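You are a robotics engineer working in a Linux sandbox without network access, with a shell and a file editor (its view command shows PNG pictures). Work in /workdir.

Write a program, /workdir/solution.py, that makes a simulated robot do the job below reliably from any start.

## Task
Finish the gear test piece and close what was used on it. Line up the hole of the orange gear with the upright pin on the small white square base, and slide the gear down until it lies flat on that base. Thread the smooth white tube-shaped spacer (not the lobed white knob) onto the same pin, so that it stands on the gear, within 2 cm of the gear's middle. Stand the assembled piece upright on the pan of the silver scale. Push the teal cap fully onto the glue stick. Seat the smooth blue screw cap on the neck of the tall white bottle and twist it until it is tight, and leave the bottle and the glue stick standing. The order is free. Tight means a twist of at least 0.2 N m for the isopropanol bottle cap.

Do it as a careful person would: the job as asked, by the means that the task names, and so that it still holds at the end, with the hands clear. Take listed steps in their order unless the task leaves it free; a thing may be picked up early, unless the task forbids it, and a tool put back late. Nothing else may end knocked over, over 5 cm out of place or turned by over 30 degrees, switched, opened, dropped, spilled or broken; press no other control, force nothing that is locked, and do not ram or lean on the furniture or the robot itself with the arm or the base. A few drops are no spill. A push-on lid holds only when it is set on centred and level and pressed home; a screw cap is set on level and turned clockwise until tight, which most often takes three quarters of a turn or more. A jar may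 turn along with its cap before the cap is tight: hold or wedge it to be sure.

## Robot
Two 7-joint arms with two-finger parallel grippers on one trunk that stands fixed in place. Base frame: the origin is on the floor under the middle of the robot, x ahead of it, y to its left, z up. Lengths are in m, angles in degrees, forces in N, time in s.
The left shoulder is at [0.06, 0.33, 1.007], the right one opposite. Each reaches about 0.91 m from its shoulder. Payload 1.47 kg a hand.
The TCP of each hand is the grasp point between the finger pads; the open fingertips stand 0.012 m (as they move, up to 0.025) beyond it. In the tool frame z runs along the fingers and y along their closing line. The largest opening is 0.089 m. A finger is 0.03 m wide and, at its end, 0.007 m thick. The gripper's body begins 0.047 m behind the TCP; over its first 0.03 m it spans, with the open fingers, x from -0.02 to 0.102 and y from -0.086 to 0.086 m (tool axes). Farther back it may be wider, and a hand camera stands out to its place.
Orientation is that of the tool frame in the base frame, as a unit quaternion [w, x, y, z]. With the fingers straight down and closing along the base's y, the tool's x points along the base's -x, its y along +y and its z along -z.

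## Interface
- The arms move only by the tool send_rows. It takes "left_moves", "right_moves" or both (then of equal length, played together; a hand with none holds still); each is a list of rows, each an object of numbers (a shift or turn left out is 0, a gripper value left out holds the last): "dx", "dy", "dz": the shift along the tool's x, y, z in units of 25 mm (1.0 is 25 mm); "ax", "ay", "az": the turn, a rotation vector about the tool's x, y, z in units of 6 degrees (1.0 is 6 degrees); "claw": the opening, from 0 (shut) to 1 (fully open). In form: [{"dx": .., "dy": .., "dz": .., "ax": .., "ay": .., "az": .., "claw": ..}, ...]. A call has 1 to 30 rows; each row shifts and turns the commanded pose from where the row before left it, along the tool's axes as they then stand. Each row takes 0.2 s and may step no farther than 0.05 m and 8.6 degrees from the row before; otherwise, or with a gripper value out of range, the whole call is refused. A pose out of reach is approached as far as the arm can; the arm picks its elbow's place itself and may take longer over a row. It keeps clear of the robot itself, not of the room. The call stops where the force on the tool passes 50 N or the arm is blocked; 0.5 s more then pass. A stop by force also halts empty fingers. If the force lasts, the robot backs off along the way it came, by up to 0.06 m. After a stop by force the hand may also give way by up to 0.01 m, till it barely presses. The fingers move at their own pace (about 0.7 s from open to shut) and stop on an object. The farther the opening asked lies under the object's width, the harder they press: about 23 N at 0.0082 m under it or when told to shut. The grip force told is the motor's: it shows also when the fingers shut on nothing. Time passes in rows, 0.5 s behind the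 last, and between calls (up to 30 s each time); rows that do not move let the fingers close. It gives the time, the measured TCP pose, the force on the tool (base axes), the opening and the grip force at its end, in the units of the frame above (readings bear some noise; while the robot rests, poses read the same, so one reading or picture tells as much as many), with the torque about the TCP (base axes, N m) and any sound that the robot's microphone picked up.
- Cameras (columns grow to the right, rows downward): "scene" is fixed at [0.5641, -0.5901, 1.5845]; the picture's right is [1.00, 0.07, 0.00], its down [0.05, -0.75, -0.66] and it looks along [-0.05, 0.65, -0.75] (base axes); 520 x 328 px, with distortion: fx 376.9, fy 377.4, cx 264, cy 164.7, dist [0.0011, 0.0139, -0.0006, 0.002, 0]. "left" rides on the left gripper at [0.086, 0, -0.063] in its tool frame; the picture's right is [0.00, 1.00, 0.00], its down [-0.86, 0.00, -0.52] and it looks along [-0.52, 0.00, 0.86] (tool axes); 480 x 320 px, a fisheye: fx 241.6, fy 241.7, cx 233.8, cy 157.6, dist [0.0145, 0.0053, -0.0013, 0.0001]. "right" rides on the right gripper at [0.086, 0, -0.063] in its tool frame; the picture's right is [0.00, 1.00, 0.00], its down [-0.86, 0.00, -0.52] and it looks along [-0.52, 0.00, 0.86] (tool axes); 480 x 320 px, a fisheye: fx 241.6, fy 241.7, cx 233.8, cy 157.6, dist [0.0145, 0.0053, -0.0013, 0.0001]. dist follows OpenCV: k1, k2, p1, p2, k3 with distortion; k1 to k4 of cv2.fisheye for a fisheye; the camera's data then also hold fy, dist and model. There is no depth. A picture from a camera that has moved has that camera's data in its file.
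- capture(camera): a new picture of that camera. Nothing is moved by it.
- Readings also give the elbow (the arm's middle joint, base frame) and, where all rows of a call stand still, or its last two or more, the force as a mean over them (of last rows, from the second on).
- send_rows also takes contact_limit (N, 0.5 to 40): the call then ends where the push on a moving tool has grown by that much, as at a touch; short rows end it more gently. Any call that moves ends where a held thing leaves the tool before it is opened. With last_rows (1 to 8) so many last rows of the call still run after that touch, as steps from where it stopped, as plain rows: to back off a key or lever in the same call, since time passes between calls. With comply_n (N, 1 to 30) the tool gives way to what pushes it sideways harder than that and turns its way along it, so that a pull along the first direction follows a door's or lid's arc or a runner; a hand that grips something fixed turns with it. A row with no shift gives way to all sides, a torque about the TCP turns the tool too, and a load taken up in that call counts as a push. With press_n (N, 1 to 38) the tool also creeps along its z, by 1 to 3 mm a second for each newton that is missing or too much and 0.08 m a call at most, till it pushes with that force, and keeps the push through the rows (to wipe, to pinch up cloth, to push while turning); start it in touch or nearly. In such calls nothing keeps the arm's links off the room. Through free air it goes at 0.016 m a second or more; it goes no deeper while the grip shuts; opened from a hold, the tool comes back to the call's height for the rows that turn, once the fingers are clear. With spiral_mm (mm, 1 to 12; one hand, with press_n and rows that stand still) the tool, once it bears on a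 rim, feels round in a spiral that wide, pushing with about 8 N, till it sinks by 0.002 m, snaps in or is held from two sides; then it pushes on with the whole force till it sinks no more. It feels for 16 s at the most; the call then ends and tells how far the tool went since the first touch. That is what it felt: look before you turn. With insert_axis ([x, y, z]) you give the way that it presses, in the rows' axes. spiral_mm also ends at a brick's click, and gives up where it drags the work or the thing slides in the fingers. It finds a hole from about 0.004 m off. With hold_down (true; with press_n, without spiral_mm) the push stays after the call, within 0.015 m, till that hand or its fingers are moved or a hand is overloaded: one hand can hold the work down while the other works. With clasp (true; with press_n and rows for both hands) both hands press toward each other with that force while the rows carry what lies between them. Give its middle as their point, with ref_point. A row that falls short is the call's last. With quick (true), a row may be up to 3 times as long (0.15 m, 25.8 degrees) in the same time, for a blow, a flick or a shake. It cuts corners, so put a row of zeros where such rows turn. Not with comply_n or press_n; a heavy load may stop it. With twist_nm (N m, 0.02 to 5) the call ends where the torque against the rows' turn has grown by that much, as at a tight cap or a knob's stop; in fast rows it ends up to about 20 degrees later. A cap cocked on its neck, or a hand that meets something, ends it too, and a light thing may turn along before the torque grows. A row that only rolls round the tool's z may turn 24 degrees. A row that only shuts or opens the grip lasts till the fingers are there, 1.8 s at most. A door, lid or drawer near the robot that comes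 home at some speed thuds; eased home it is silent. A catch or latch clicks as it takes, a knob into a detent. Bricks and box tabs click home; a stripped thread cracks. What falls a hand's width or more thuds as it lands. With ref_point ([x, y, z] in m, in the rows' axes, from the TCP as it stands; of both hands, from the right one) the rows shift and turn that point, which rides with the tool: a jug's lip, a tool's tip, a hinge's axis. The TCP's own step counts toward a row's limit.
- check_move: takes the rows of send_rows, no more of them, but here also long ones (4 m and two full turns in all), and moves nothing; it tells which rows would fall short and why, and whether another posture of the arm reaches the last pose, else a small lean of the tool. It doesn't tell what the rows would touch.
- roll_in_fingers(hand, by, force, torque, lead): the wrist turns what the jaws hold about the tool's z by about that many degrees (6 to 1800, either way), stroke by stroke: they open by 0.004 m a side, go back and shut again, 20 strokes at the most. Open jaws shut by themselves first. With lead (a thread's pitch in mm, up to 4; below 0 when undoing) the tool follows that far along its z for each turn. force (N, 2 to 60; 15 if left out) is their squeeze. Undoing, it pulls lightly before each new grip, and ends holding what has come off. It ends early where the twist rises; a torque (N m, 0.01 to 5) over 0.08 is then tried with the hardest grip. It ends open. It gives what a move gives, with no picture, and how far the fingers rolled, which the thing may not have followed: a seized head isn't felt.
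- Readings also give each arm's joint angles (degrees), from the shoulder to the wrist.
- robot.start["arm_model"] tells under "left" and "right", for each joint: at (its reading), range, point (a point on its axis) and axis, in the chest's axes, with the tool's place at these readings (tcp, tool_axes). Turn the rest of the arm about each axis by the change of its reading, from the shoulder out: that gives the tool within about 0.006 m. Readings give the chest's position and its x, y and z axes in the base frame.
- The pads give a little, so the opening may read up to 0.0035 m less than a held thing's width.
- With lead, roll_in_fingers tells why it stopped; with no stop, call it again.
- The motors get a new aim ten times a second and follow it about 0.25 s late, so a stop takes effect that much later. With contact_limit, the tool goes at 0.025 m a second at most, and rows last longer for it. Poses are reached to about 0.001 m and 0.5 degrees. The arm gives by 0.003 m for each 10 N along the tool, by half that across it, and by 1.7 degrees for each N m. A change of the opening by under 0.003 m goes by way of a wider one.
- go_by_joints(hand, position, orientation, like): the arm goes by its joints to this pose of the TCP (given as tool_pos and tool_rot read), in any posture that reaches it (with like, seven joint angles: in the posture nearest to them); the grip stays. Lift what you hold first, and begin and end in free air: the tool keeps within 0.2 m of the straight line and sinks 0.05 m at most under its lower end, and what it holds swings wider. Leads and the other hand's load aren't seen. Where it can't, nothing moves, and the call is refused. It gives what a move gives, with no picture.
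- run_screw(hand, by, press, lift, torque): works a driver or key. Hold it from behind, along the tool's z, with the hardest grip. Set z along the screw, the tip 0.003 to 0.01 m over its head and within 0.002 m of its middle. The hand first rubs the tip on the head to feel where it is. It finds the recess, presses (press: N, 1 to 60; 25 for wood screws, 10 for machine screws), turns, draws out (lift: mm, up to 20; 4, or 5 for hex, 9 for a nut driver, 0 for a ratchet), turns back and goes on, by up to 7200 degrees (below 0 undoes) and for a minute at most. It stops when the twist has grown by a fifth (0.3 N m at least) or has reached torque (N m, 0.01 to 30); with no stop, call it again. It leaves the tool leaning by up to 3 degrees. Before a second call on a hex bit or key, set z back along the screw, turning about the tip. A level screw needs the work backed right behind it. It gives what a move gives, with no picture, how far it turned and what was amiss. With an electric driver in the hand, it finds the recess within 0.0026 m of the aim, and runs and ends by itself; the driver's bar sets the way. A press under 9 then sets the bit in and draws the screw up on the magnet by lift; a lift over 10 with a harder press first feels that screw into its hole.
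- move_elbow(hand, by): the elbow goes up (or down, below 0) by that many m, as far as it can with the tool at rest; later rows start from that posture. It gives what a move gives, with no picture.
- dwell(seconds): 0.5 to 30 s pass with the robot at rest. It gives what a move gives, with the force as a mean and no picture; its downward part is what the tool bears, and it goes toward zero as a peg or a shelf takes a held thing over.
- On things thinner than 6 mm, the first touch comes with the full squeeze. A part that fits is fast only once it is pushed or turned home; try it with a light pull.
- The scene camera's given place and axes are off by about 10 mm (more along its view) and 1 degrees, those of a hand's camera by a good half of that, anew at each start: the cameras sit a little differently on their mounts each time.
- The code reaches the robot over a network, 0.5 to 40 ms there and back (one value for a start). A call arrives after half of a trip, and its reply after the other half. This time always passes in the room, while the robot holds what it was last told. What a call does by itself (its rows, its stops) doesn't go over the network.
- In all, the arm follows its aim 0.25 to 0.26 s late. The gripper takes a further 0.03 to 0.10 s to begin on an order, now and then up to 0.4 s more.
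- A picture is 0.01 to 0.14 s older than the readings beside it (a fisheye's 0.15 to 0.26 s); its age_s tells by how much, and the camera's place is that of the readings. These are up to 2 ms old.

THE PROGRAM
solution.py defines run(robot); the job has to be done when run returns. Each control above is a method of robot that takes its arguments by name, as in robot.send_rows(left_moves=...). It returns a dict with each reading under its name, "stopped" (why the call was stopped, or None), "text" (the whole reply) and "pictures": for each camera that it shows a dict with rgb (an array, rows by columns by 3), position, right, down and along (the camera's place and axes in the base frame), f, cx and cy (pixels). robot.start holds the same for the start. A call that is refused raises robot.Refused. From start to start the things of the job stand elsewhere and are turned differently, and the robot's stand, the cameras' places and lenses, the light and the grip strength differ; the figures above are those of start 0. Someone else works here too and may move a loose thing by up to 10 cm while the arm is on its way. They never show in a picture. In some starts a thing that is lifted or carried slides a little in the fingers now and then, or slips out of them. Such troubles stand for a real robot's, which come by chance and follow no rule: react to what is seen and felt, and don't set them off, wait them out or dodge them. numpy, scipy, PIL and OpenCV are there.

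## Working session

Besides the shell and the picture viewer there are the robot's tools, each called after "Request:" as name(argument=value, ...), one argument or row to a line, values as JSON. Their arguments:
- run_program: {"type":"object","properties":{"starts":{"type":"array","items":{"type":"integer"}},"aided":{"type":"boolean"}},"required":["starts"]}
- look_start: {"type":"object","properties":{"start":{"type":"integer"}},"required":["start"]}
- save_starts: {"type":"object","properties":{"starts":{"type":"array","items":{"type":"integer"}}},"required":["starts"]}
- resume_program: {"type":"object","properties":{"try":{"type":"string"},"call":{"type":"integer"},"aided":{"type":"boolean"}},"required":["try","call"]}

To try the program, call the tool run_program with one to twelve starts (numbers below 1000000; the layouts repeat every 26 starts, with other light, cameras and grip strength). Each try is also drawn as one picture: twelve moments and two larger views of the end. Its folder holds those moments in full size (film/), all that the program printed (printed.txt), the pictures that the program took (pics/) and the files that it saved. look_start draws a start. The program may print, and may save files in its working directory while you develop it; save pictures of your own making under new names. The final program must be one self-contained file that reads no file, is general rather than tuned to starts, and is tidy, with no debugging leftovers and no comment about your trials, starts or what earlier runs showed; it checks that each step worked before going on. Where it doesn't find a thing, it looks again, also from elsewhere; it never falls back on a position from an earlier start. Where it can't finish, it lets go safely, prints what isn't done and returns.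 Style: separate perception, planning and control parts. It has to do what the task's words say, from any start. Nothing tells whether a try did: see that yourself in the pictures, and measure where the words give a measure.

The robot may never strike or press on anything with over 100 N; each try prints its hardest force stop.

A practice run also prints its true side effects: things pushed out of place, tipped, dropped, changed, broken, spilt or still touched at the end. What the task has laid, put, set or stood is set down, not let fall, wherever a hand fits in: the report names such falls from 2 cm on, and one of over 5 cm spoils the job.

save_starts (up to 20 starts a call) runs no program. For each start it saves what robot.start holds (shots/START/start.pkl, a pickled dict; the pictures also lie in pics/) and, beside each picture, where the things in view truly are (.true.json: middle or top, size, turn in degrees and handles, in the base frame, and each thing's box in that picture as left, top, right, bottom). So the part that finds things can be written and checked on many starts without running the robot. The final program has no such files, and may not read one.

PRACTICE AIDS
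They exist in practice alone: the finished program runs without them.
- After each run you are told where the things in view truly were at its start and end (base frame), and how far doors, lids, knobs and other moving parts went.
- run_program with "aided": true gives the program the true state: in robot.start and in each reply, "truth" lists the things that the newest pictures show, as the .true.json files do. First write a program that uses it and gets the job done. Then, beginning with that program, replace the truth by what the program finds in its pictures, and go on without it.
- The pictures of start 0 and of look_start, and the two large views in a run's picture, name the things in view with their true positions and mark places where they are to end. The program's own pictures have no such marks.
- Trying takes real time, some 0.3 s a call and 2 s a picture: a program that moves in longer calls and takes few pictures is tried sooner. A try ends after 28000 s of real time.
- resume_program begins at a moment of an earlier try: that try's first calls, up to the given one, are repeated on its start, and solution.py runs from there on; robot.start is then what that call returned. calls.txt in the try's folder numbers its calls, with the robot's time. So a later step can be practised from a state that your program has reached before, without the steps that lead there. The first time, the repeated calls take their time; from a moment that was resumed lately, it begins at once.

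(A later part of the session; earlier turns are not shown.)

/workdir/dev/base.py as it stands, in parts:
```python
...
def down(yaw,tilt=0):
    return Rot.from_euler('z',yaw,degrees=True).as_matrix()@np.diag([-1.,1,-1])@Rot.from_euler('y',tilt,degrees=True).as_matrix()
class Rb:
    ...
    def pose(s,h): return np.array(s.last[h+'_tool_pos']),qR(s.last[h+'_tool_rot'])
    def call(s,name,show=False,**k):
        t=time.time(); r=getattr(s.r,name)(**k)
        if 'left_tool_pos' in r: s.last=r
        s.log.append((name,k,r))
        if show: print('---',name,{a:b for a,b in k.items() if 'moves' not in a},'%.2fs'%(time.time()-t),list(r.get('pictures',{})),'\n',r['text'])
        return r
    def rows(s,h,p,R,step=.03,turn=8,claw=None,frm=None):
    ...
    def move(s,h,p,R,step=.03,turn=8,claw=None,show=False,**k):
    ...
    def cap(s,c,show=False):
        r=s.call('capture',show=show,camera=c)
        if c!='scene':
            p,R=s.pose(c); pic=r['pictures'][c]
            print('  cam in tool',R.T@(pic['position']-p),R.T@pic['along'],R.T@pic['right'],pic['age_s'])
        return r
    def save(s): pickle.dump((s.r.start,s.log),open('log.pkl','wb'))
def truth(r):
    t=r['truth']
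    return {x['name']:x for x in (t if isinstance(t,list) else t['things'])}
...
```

View /workdir/view/a.png

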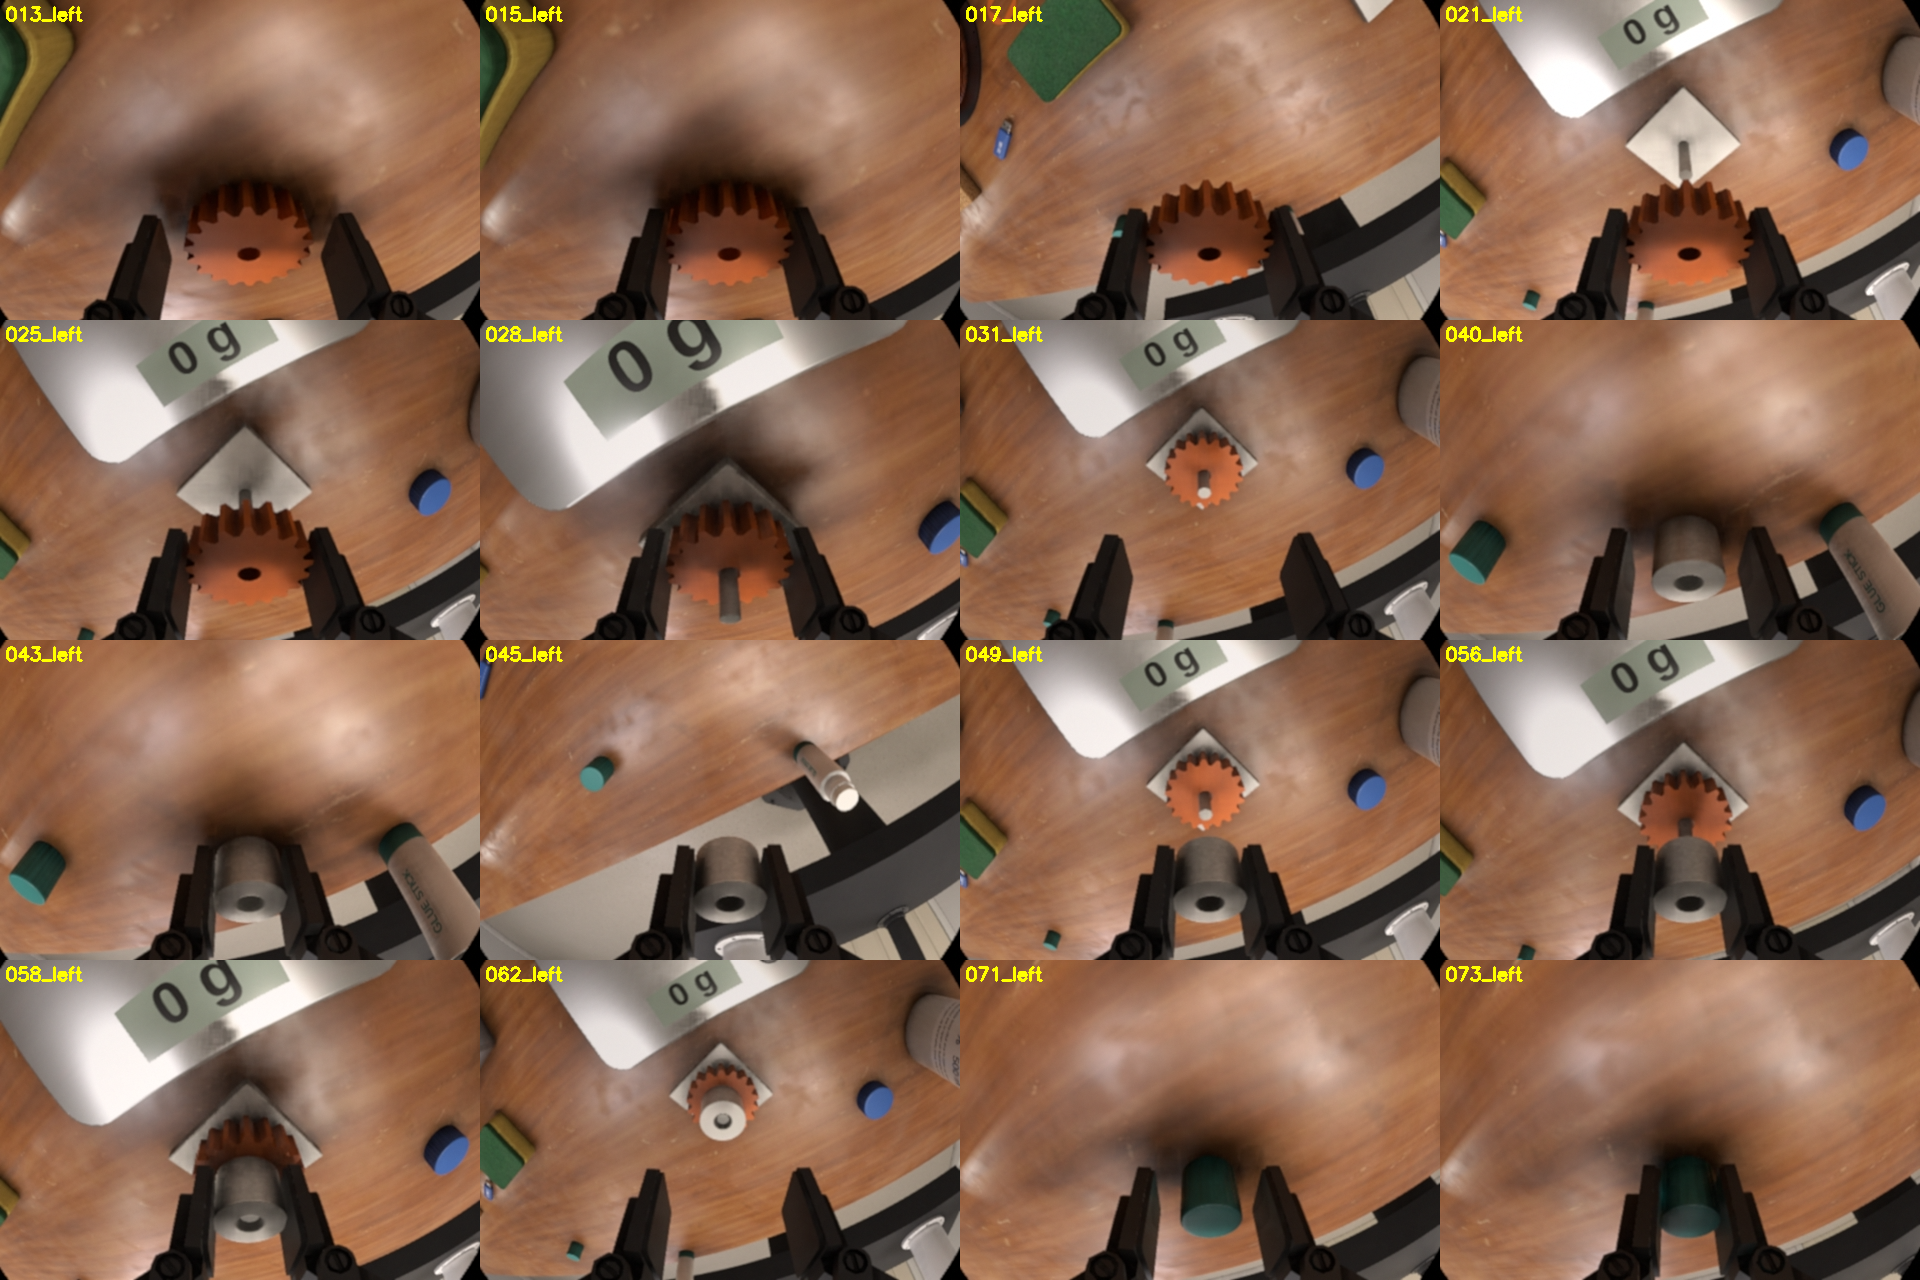

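View /workdir/view/b.png

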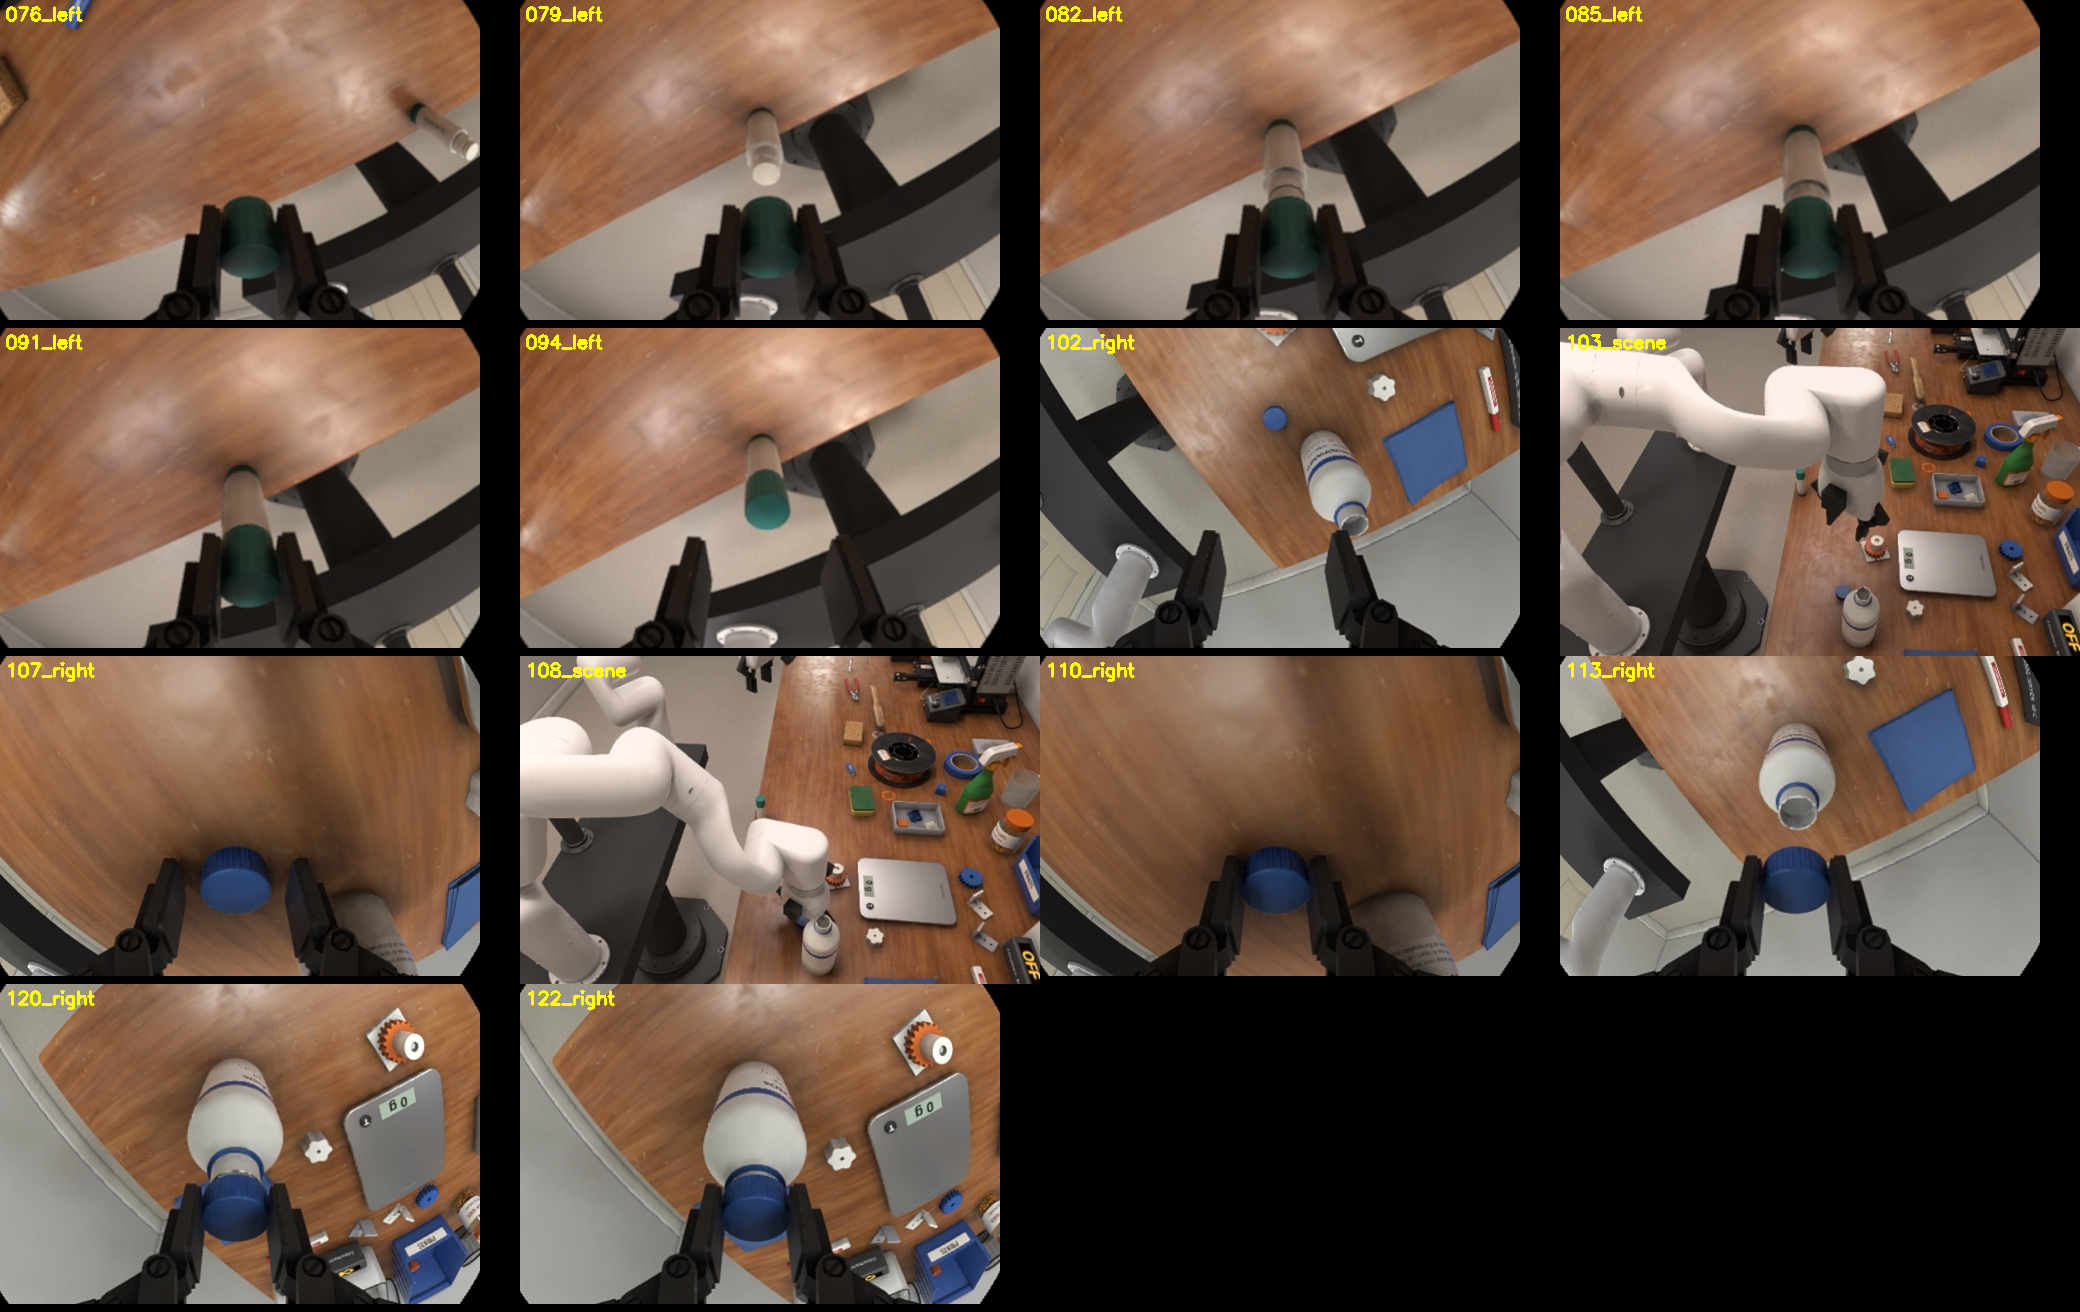

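```bash
cd /workdir; tail -3 runs/006_start0/calls.txt; python3 - <<'E'
import pickle
s,log=pickle.load(open('/workdir/runs/006_start0/log.pkl','rb'))
for i,(n,k,r) in enumerate(log):
    if 76<i<90: print(i+1,n,{a:b for a,b in k.items() if 'moves' not in a},r.get('left_tool_pos'),r.get('left_force'),r.get('heard'))
E
cat > dev/e4.py <<'E'
def run(robot):
    b=Rb(robot); h='right'
    def rep(r):
        T=truth(r); c=T.get('isopropanol bottle cap'); B=T.get('isopropanol bottle')
        print(r['clock'],r[h+'_tool_pos'],'j7',r[h+'_joint angles'][6],'F',r[h+'_force'],'T',r[h+'_wrist_torque'],r[h+'_width'],r[h+'_finger_force'],r.get('heard'),r['stopped'],'| cap',c and (c['centre'],c['yaw'],c['tilt']),'B',B and (B['centre'],B['yaw'],B['tilt']))
    try:
        b.cap(h)
        r=b.call('send_rows',right_moves=[{'dx':0}]*3,press_n=8); rep(r)
        for i in range(10):
            r=b.call('send_rows',right_moves=[{'az':1}]*5,press_n=8,twist_nm=.35,show=(i==0)); rep(r)
            if r['stopped']: break
        b.cap(h)
    finally: b.save()
E
cat dev/base.py dev/e4.py > solution.py
```

```text
103 114.8 s capture
104 116.8 s send_rows
105 116.9 s capture
78 capture {'camera': 'left'} None None None
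79 send_rows {} [0.4171, 0.0997, 0.8602] [-0.1, -0.1, 0.8] None
80 send_rows {} [0.4134, 0.103, 0.9105] [-0.6, -1.0, -0.5] None
81 capture {'camera': 'left'} None None None
82 send_rows {} [0.3978, 0.3009, 1.0896] [0.8, 0.8, -0.2] None
83 send_rows {} [0.3988, 0.3011, 1.0897] [-0.2, -0.1, 0.3] None
84 send_rows {} [0.399, 0.301, 1.0897] [0.1, 0.3, 0.4] None
85 send_rows {} [0.3989, 0.301, 1.0897] [-0.3, -0.6, 0.2] None
86 send_rows {} [0.3989, 0.301, 1.0897] [-0.2, 0.3, -0.2] None
87 capture {'camera': 'right'} None None None
88 capture {'camera': 'scene'} None None None
89 send_rows {'contact_limit': 5} [0.399, 0.301, 1.0896] [0.3, 0.7, -0.9] None
90 send_rows {} [0.399, 0.301, 1.0896] [0.8, 0.8, -0.9] None
```

Request:
resume_program(
  try="runs/006_start0",
  call=104,
  aided=true,
)

```text
start 0: the program ran to its end; ended at 133 s after 13 calls; force stops 0; side effects: ipa bottle/cap is still touched; picture: runs/007_start0/film.png
truly, at the start (base frame, m): printed gear middle [0.572, 0.132, 0.768], turned 91.0 degrees; test axle foot top [0.624, -0.076, 0.767], turned -74.0 degrees; printed spacer middle [0.447, 0.176, 0.772], turned 162.0 degrees; printed test axle middle [0.624, -0.076, 0.782], turned -74.0 degrees; kitchen scale pan top [0.808, -0.1, 0.778], turned -90.0 degrees; glue stick middle [0.413, 0.102, 0.803], turned 135.0 degrees; isopropanol bottle middle [0.587, -0.285, 0.851], turned 164.0 degrees; glue stick cap middle [0.5, 0.28, 0.774], turned -90.0 degrees; isopropanol bottle cap middle [0.55, -0.2, 0.768], turned -90.0 degrees
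truly, at the end (base frame, m): printed gear middle [0.623, -0.077, 0.776], turned 91.0 degrees; test axle foot top [0.624, -0.076, 0.767], turned -74.0 degrees; printed spacer middle [0.624, -0.076, 0.796], turned 161.0 degrees; printed test axle middle [0.624, -0.076, 0.782], turned -74.0 degrees; kitchen scale pan top [0.808, -0.1, 0.778], turned -90.0 degrees; glue stick middle [0.415, 0.101, 0.803], turned 135.0 degrees; isopropanol bottle middle [0.589, -0.284, 0.851], turned 111.0 degrees; isopropanol bottle cap middle [0.589, -0.284, 0.939], turned 60.0 degrees; printed knob middle [0.71, -0.23, 0.772], turned 12.0 degrees; kitchen scale tare button middle [0.704, -0.155, 0.779], slid to -0.0 (shut 0.0, open 0.002); cleaning cloth middle [0.765, -0.385, 0.763], its own corners [[0.684, -0.314, 0.761], [0.683, -0.32, 0.763], [0.687, -0.319, 0.764], [0.691, -0.316, 0.766]], 27% lying open; glue stick cap middle [0.415, 0.101, 0.842], turned -90.0 degrees; kitchen scale middle [0.79, -0.1, 0.769], turned -90.0 degrees; marker pen middle [0.924, -0.332, 0.769], turned 96.0 degrees; marker pen cap middle [0.93, -0.386, 0.769], turned 96.0 degrees; printed bracket middle [0.955, -0.21, 0.78], turned -39.0 degrees
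truly, parts that move: kitchen scale tare button slides from 0 (shut) to 2 (open) mm: -0 at the start, -0 to -0 on the way, -0 at the end; top pedestal drawer slides from 0 (shut) to 455 (open) mm: 0 at the start, 0 to 0 on the way, 0 at the end

left_finger_force: 0.0
left_joint angles: [37.0, -29.5, -23.6, 121.5, -11.6, 86.5, -12.8]
left_elbow: [-0.0068, 0.4046, 1.285]
right_tool_pos: [0.5887, -0.2841, 0.9617]
right_tool_rot: [0.003, 0.499, 0.866, 0.001]
right_force: [0.0, 0.4, 6.8]
right_wrist_torque: [-0.05, 0.03, 0.05]
right_width: 0.033
right_finger_force: 23.0
right_joint angles: [40.0, 14.5, -38.8, 103.4, 9.9, 65.1, -122.1]
right_elbow: [0.1682, -0.2823, 1.2785]
right joints allow a turn about the tool's z of: [330.0, -50.0]
chest position: [0.0001, 0.0001, 1.0069]
chest axes: [[1.0, 0.0, 0.0001], [0.0, 1.0, -0.0001], [-0.0001, 0.0001, 1.0]]
119.5 [0.5887, -0.2841, 0.9617] j7 -122.1 F [0.0, 0.4, 6.8] T [-0.05, 0.03, 0.05] 0.033 23.0 None None | cap ([0.589, -0.284, 0.941], -30.0, 0) B ([0.589, -0.284, 0.852], 155.0, 0)
121.0 [0.5886, -0.2844, 0.9614] j7 -92.6 F [0.7, 0.2, 6.1] T [-0.03, 0.1, 0.02] 0.033 23.3 None None | cap ([0.589, -0.284, 0.941], -60.0, 0) B ([0.589, -0.284, 0.852], 153.0, 0)
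122.6 [0.5895, -0.2848, 0.9613] j7 -63.9 F [1.5, 0.9, 7.4] T [-0.05, 0.05, 0.04] 0.033 22.6 None None | cap ([0.59, -0.285, 0.941], -90.0, 0) B ([0.59, -0.285, 0.852], 152.0, 0)
124.1 [0.5895, -0.285, 0.961] j7 -34.6 F [1.7, -0.2, 6.9] T [-0.06, -0.05, 0.01] 0.033 22.8 None None | cap ([0.59, -0.285, 0.94], -120.0, 0) B ([0.59, -0.285, 0.852], 152.0, 0)
125.7 [0.5895, -0.2851, 0.9603] j7 -5.6 F [1.4, -0.9, 7.8] T [-0.06, -0.02, 0.02] 0.033 23.0 None None | cap ([0.59, -0.285, 0.94], -150.0, 0) B ([0.59, -0.285, 0.852], 152.0, 0)
127.2 [0.5895, -0.2851, 0.96] j7 23.1 F [0.6, -0.1, 7.6] T [-0.03, -0.06, 0.03] 0.033 23.0 None None | cap ([0.59, -0.285, 0.94], -180.0, 0) B ([0.59, -0.285, 0.852], 152.0, 0)
128.8 [0.5887, -0.2851, 0.9598] j7 51.6 F [-0.4, -0.2, 7.9] T [-0.17, 0.16, 0.01] 0.033 22.6 None None | cap ([0.589, -0.285, 0.939], 150.0, 0) B ([0.589, -0.285, 0.852], 151.0, 0)
130.3 [0.5885, -0.2851, 0.9595] j7 79.6 F [0.2, -0.2, 7.4] T [-0.03, 0.15, -0.03] 0.033 22.8 None None | cap ([0.589, -0.285, 0.939], 120.0, 0) B ([0.589, -0.285, 0.852], 151.0, 0)
131.8 [0.5879, -0.285, 0.9591] j7 107.0 F [-1.3, 0.3, 8.8] T [0.01, 0.15, 0.06] 0.033 23.3 None None | cap ([0.588, -0.285, 0.939], 90.0, 0) B ([0.588, -0.285, 0.851], 139.0, 0)
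133.3 [0.5886, -0.284, 0.9594] j7 134.3 F [0.1, 1.8, 9.3] T [0.03, 0.09, 0.04] 0.033 22.8 None None | cap ([0.589, -0.284, 0.939], 60.0, 0) B ([0.589, -0.284, 0.852], 112.0, 0)
  cam in tool [ 0.0859  0.0003 -0.0632] [-0.5182 -0.0011  0.8553] [0.0001 1.     0.0013] 0.215
```

```bash
cd /workdir; cat > dev/e4.py <<'E'
def run(robot):
    b=Rb(robot); h='right'
    def rep(r):
        T=truth(r); c=T.get('isopropanol bottle cap'); B=T.get('isopropanol bottle')
        print(r['clock'],r[h+'_tool_pos'],'j7',r[h+'_joint angles'][6],'F',r[h+'_force'],'T',r[h+'_wrist_torque'],r[h+'_width'],r[h+'_finger_force'],r.get('heard'),r['stopped'],'| cap',c and (c['centre'],c['yaw'],c['tilt']),'B',B and (B['centre'],B['yaw'],B['tilt']))
    try:
        b.cap(h)
        r=b.call('send_rows',right_moves=[{'dx':0}]*3,press_n=5); rep(r)
        r=b.call('send_rows',right_moves=[{'az':2}]*18,press_n=5,twist_nm=.35); rep(r)
        for f in [10,20,30,38]:
            r=b.call('send_rows',right_moves=[{'dx':0}]*4,press_n=f); rep(r)
            for i in range(2):
                r=b.call('send_rows',right_moves=[{'az':.5}]*4,press_n=f,twist_nm=.4); rep(r)
                print('   mean Tz',np.mean([b.call('dwell',seconds=.5)[h+'_wrist_torque'][2] for _ in range(5)]))
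        b.cap(h)
    finally: b.save()
E
cat dev/base.py dev/e4.py > solution.py
```

```text
(no output)
```

Request:
resume_program(
  try="runs/006_start0",
  call=104,
  aided=true,
)

```text
start 0: the program ran to its end; ended at 180 s after 56 calls; force stops 0; side effects: ipa bottle is still touched; ipa bottle/cap is still touched; picture: runs/008_start0/film.png
truly, at the start (base frame, m): printed gear middle [0.572, 0.132, 0.768], turned 91.0 degrees; test axle foot top [0.624, -0.076, 0.767], turned -74.0 degrees; printed spacer middle [0.447, 0.176, 0.772], turned 162.0 degrees; printed test axle middle [0.624, -0.076, 0.782], turned -74.0 degrees; kitchen scale pan top [0.808, -0.1, 0.778], turned -90.0 degrees; glue stick middle [0.413, 0.102, 0.803], turned 135.0 degrees; isopropanol bottle middle [0.587, -0.285, 0.851], turned 164.0 degrees; glue stick cap middle [0.5, 0.28, 0.774], turned -90.0 degrees; isopropanol bottle cap middle [0.55, -0.2, 0.768], turned -90.0 degrees
truly, at the end (base frame, m): printed gear middle [0.623, -0.077, 0.776], turned 91.0 degrees; test axle foot top [0.624, -0.076, 0.767], turned -74.0 degrees; printed spacer middle [0.624, -0.076, 0.796], turned 161.0 degrees; printed test axle middle [0.624, -0.076, 0.782], turned -74.0 degrees; kitchen scale pan top [0.808, -0.1, 0.778], turned -90.0 degrees; glue stick middle [0.415, 0.101, 0.803], turned 135.0 degrees; isopropanol bottle middle [0.594, -0.286, 0.851], turned 104.0 degrees; isopropanol bottle cap middle [0.594, -0.286, 0.939], turned 49.0 degrees; printed knob middle [0.71, -0.23, 0.772], turned 12.0 degrees; kitchen scale tare button middle [0.704, -0.155, 0.779], slid to -0.0 (shut 0.0, open 0.002); cleaning cloth middle [0.765, -0.385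, 0.763], its own corners [[0.684, -0.314, 0.761], [0.683, -0.32, 0.763], [0.687, -0.319, 0.764], [0.691, -0.316, 0.766]], 27% lying open; glue stick cap middle [0.415, 0.101, 0.842], turned -90.0 degrees; kitchen scale middle [0.79, -0.1, 0.769], turned -90.0 degrees; marker pen middle [0.924, -0.332, 0.769], turned 96.0 degrees; marker pen cap middle [0.93, -0.386, 0.769], turned 96.0 degrees; printed bracket middle [0.955, -0.21, 0.78], turned -39.0 degrees
truly, parts that move: kitchen scale tare button slides from 0 (shut) to 2 (open) mm: -0 at the start, -0 to -0 on the way, -0 at the end
.285, 0.94], 144.0, 0) B ([0.588, -0.285, 0.852], 124.0, 0)
123.4 [0.588, -0.2848, 0.9599] j7 57.9 F [-1.3, 0.1, 9.6] T [-0.02, 0.22, 0.0] 0.033 22.8 None None | cap ([0.588, -0.285, 0.94], 144.0, 0) B ([0.588, -0.285, 0.851], 124.0, 0)
124.8 [0.588, -0.2848, 0.9597] j7 69.1 F [-0.4, 1.4, 10.8] T [-0.06, 0.23, 0.04] 0.033 22.6 None None | cap ([0.588, -0.285, 0.939], 132.0, 0) B ([0.588, -0.285, 0.851], 124.0, 0)
   mean Tz 0.006
131.2 [0.5881, -0.2849, 0.9596] j7 80.2 F [-1.9, 0.1, 9.8] T [-0.07, 0.18, 0.02] 0.033 23.3 None None | cap ([0.588, -0.285, 0.939], 120.0, 0) B ([0.588, -0.285, 0.851], 124.0, 0)
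   mean Tz -1.3877787807814458e-18
137.6 [0.5889, -0.2852, 0.9594] j7 80.1 F [-3.3, 0.6, 20.8] T [0.01, 0.29, 0.01] 0.033 22.7 None None | cap ([0.589, -0.285, 0.939], 120.0, 0) B ([0.589, -0.285, 0.852], 124.0, 0)
138.9 [0.5894, -0.2849, 0.9593] j7 90.8 F [-2.2, 0.2, 19.1] T [0.1, 0.2, 0.01] 0.033 22.9 None None | cap ([0.59, -0.285, 0.939], 108.0, 0) B ([0.589, -0.285, 0.852], 124.0, 0)
   mean Tz 0.006
145.4 [0.5896, -0.2852, 0.9592] j7 101.8 F [-2.7, 0.9, 19.2] T [-0.01, 0.13, 0.02] 0.033 23.1 None None | cap ([0.59, -0.285, 0.939], 96.0, 0) B ([0.589, -0.285, 0.852], 124.0, 0)
   mean Tz 0.012
151.8 [0.5912, -0.2849, 0.9593] j7 101.6 F [-4.4, 0.4, 29.7] T [0.08, 0.2, 0.0] 0.033 23.1 None None | cap ([0.591, -0.285, 0.939], 96.0, 1) B ([0.59, -0.285, 0.852], 123.0, 1)
153.1 [0.5912, -0.2853, 0.9585] j7 112.6 F [-2.9, 0.8, 26.9] T [0.12, 0.12, 0.01] 0.033 23.0 None None | cap ([0.591, -0.285, 0.939], 83.0, 1) B ([0.59, -0.285, 0.852], 123.0, 1)
   mean Tz 0.008000000000000002
159.6 [0.5913, -0.2848, 0.9582] j7 123.4 F [-5.1, 0.9, 28.1] T [0.19, 0.1, 0.09] 0.033 23.3 None None | cap ([0.592, -0.285, 0.939], 71.0, 1) B ([0.591, -0.285, 0.852], 123.0, 1)
   mean Tz 0.026000000000000002
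166.0 [0.5914, -0.2847, 0.95] j7 123.1 F [-2.3, 0.9, 30.8] T [0.1, 0.12, 0.09] 0.0327 22.6 None None | cap ([0.591, -0.285, 0.939], 71.0, 0) B ([0.591, -0.285, 0.851], 122.0, 0)
167.3 [0.5932, -0.2848, 0.9465] j7 133.4 F [-2.6, 2.2, 35.6] T [0.21, 0.24, 0.07] 0.0327 23.2 None None | cap ([0.593, -0.285, 0.939], 60.0, 0) B ([0.593, -0.285, 0.851], 116.0, 0)
   mean Tz 0.028000000000000008
174.6 [0.5943, -0.2859, 0.9461] j7 143.8 F [1.5, 0.9, 36.2] T [0.0, 0.06, 0.19] 0.0327 23.1 None None | cap ([0.594, -0.286, 0.939], 49.0, 0) B ([0.594, -0.286, 0.851], 104.0, 0)
   mean Tz 0.05
  cam in tool [ 0.0859 -0.0001 -0.0637] [-0.5179 -0.0011  0.8554] [0.0016 1.     0.0023] 0.193
```

```bash
cd /workdir; cat runs/008_start0/printed.txt
```

```text
  cam in tool [ 0.0863  0.0005 -0.0638] [-0.5178 -0.0004  0.8555] [0.0004 1.     0.0006] 0.2
118.0 [0.5878, -0.2855, 0.9621] j7 -151.8 F [-1.1, -1.2, 5.6] T [-0.18, 0.15, 0.02] 0.033 22.8 None None | cap ([0.588, -0.285, 0.942], 0.0, 0) B ([0.587, -0.286, 0.852], 164.0, 0)
122.1 [0.5876, -0.2848, 0.9599] j7 58.0 F [0.0, -0.1, 3.1] T [-0.01, -0.04, 0.04] 0.033 23.0 None None | cap ([0.588, -0.285, 0.94], 144.0, 0) B ([0.588, -0.285, 0.852], 124.0, 0)
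123.4 [0.588, -0.2848, 0.9599] j7 57.9 F [-1.3, 0.1, 9.6] T [-0.02, 0.22, 0.0] 0.033 22.8 None None | cap ([0.588, -0.285, 0.94], 144.0, 0) B ([0.588, -0.285, 0.851], 124.0, 0)
124.8 [0.588, -0.2848, 0.9597] j7 69.1 F [-0.4, 1.4, 10.8] T [-0.06, 0.23, 0.04] 0.033 22.6 None None | cap ([0.588, -0.285, 0.939], 132.0, 0) B ([0.588, -0.285, 0.851], 124.0, 0)
   mean Tz 0.006
131.2 [0.5881, -0.2849, 0.9596] j7 80.2 F [-1.9, 0.1, 9.8] T [-0.07, 0.18, 0.02] 0.033 23.3 None None | cap ([0.588, -0.285, 0.939], 120.0, 0) B ([0.588, -0.285, 0.851], 124.0, 0)
   mean Tz -1.3877787807814458e-18
137.6 [0.5889, -0.2852, 0.9594] j7 80.1 F [-3.3, 0.6, 20.8] T [0.01, 0.29, 0.01] 0.033 22.7 None None | cap ([0.589, -0.285, 0.939], 120.0, 0) B ([0.589, -0.285, 0.852], 124.0, 0)
138.9 [0.5894, -0.2849, 0.9593] j7 90.8 F [-2.2, 0.2, 19.1] T [0.1, 0.2, 0.01] 0.033 22.9 None None | cap ([0.59, -0.285, 0.939], 108.0, 0) B ([0.589, -0.285, 0.852], 124.0, 0)
   mean Tz 0.006
145.4 [0.5896, -0.2852, 0.9592] j7 101.8 F [-2.7, 0.9, 19.2] T [-0.01, 0.13, 0.02] 0.033 23.1 None None | cap ([0.59, -0.285, 0.939], 96.0, 0) B ([0.589, -0.285, 0.852], 124.0, 0)
   mean Tz 0.012
151.8 [0.5912, -0.2849, 0.9593] j7 101.6 F [-4.4, 0.4, 29.7] T [0.08, 0.2, 0.0] 0.033 23.1 None None | cap ([0.591, -0.285, 0.939], 96.0, 1) B ([0.59, -0.285, 0.852], 123.0, 1)
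153.1 [0.5912, -0.2853, 0.9585] j7 112.6 F [-2.9, 0.8, 26.9] T [0.12, 0.12, 0.01] 0.033 23.0 None None | cap ([0.591, -0.285, 0.939], 83.0, 1) B ([0.59, -0.285, 0.852], 123.0, 1)
   mean Tz 0.008000000000000002
159.6 [0.5913, -0.2848, 0.9582] j7 123.4 F [-5.1, 0.9, 28.1] T [0.19, 0.1, 0.09] 0.033 23.3 None None | cap ([0.592, -0.285, 0.939], 71.0, 1) B ([0.591, -0.285, 0.852], 123.0, 1)
   mean Tz 0.026000000000000002
166.0 [0.5914, -0.2847, 0.95] j7 123.1 F [-2.3, 0.9, 30.8] T [0.1, 0.12, 0.09] 0.0327 22.6 None None | cap ([0.591, -0.285, 0.939], 71.0, 0) B ([0.591, -0.285, 0.851], 122.0, 0)
167.3 [0.5932, -0.2848, 0.9465] j7 133.4 F [-2.6, 2.2, 35.6] T [0.21, 0.24, 0.07] 0.0327 23.2 None None | cap ([0.593, -0.285, 0.939], 60.0, 0) B ([0.593, -0.285, 0.851], 116.0, 0)
   mean Tz 0.028000000000000008
174.6 [0.5943, -0.2859, 0.9461] j7 143.8 F [1.5, 0.9, 36.2] T [0.0, 0.06, 0.19] 0.0327 23.1 None None | cap ([0.594, -0.286, 0.939], 49.0, 0) B ([0.594, -0.286, 0.851], 104.0, 0)
   mean Tz 0.05
  cam in tool [ 0.0859 -0.0001 -0.0637] [-0.5179 -0.0011  0.8554] [0.0016 1.     0.0023] 0.193
```

```bash
cd /workdir; cat >> dev/base.py <<'E'
def move2(b,tl,tr_,turn=8,step=.04):
    rl=b.rows('left',np.array(tl[0]),tl[1],step,turn,frm=b.pose('left')); rr=b.rows('right',np.array(tr_[0]),tr_[1],step,turn,frm=b.pose('right'))
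    n=max(len(rl),len(rr)); rl+=[{'dx':0}]*(n-len(rl)); rr+=[{'dx':0}]*(n-len(rr))
    r=b.call('send_rows',left_moves=rl,right_moves=rr)
    for h in ('left','right'): b.cmd[h]=b.pose(h)
    print(r['clock'],r['stopped'],r['left_tool_pos'],r['right_tool_pos'],r['left_joint angles'],r['right_joint angles'])
E
cat > dev/e5.py <<'E'
def run(robot):
    b=Rb(robot)
    try:
        for (x,y,z,yaw,tilt) in [(.42,.2,1.06,40,0),(.5,.16,1.06,100,0),(.42,.22,1.06,170,0),(.5,.2,1.06,170,28),(.48,.25,1.06,230,25),(.48,.22,1.06,280,0)]:
            move2(b,([x,y,z],down(yaw,tilt)),([x,-y,z],down(-yaw,tilt)))
            b.cap('left'); b.cap('right')
        T=truth(robot.start)
        for (x,y,z,yaw,tilt) in [(.4,.3,1.1,180,0)]:
            move2(b,([x,y,z],down(yaw,tilt)),([x,-y,z],down(-yaw,tilt)))
        if abs(robot.start['left_tool_pos'][0]-.3759)<.002:
            b.move('right',[.45,-.2,1.2],down(-90))
            b.move('right',[.45,-.12,1.3],Rot.from_euler('x',100,degrees=True).as_matrix()@down(-90))
            for yaw,c in [(180,1),(90,1),(90,.35),(180,.35),(270,.6)]:
                b.move('left',[.45,0.15,1.25],down(yaw),claw=c);b.cap('right')
            b.cap('scene')
    finally: b.save()
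E
cat dev/base.py dev/e5.py > solution.py
```

```text
(no output)
```

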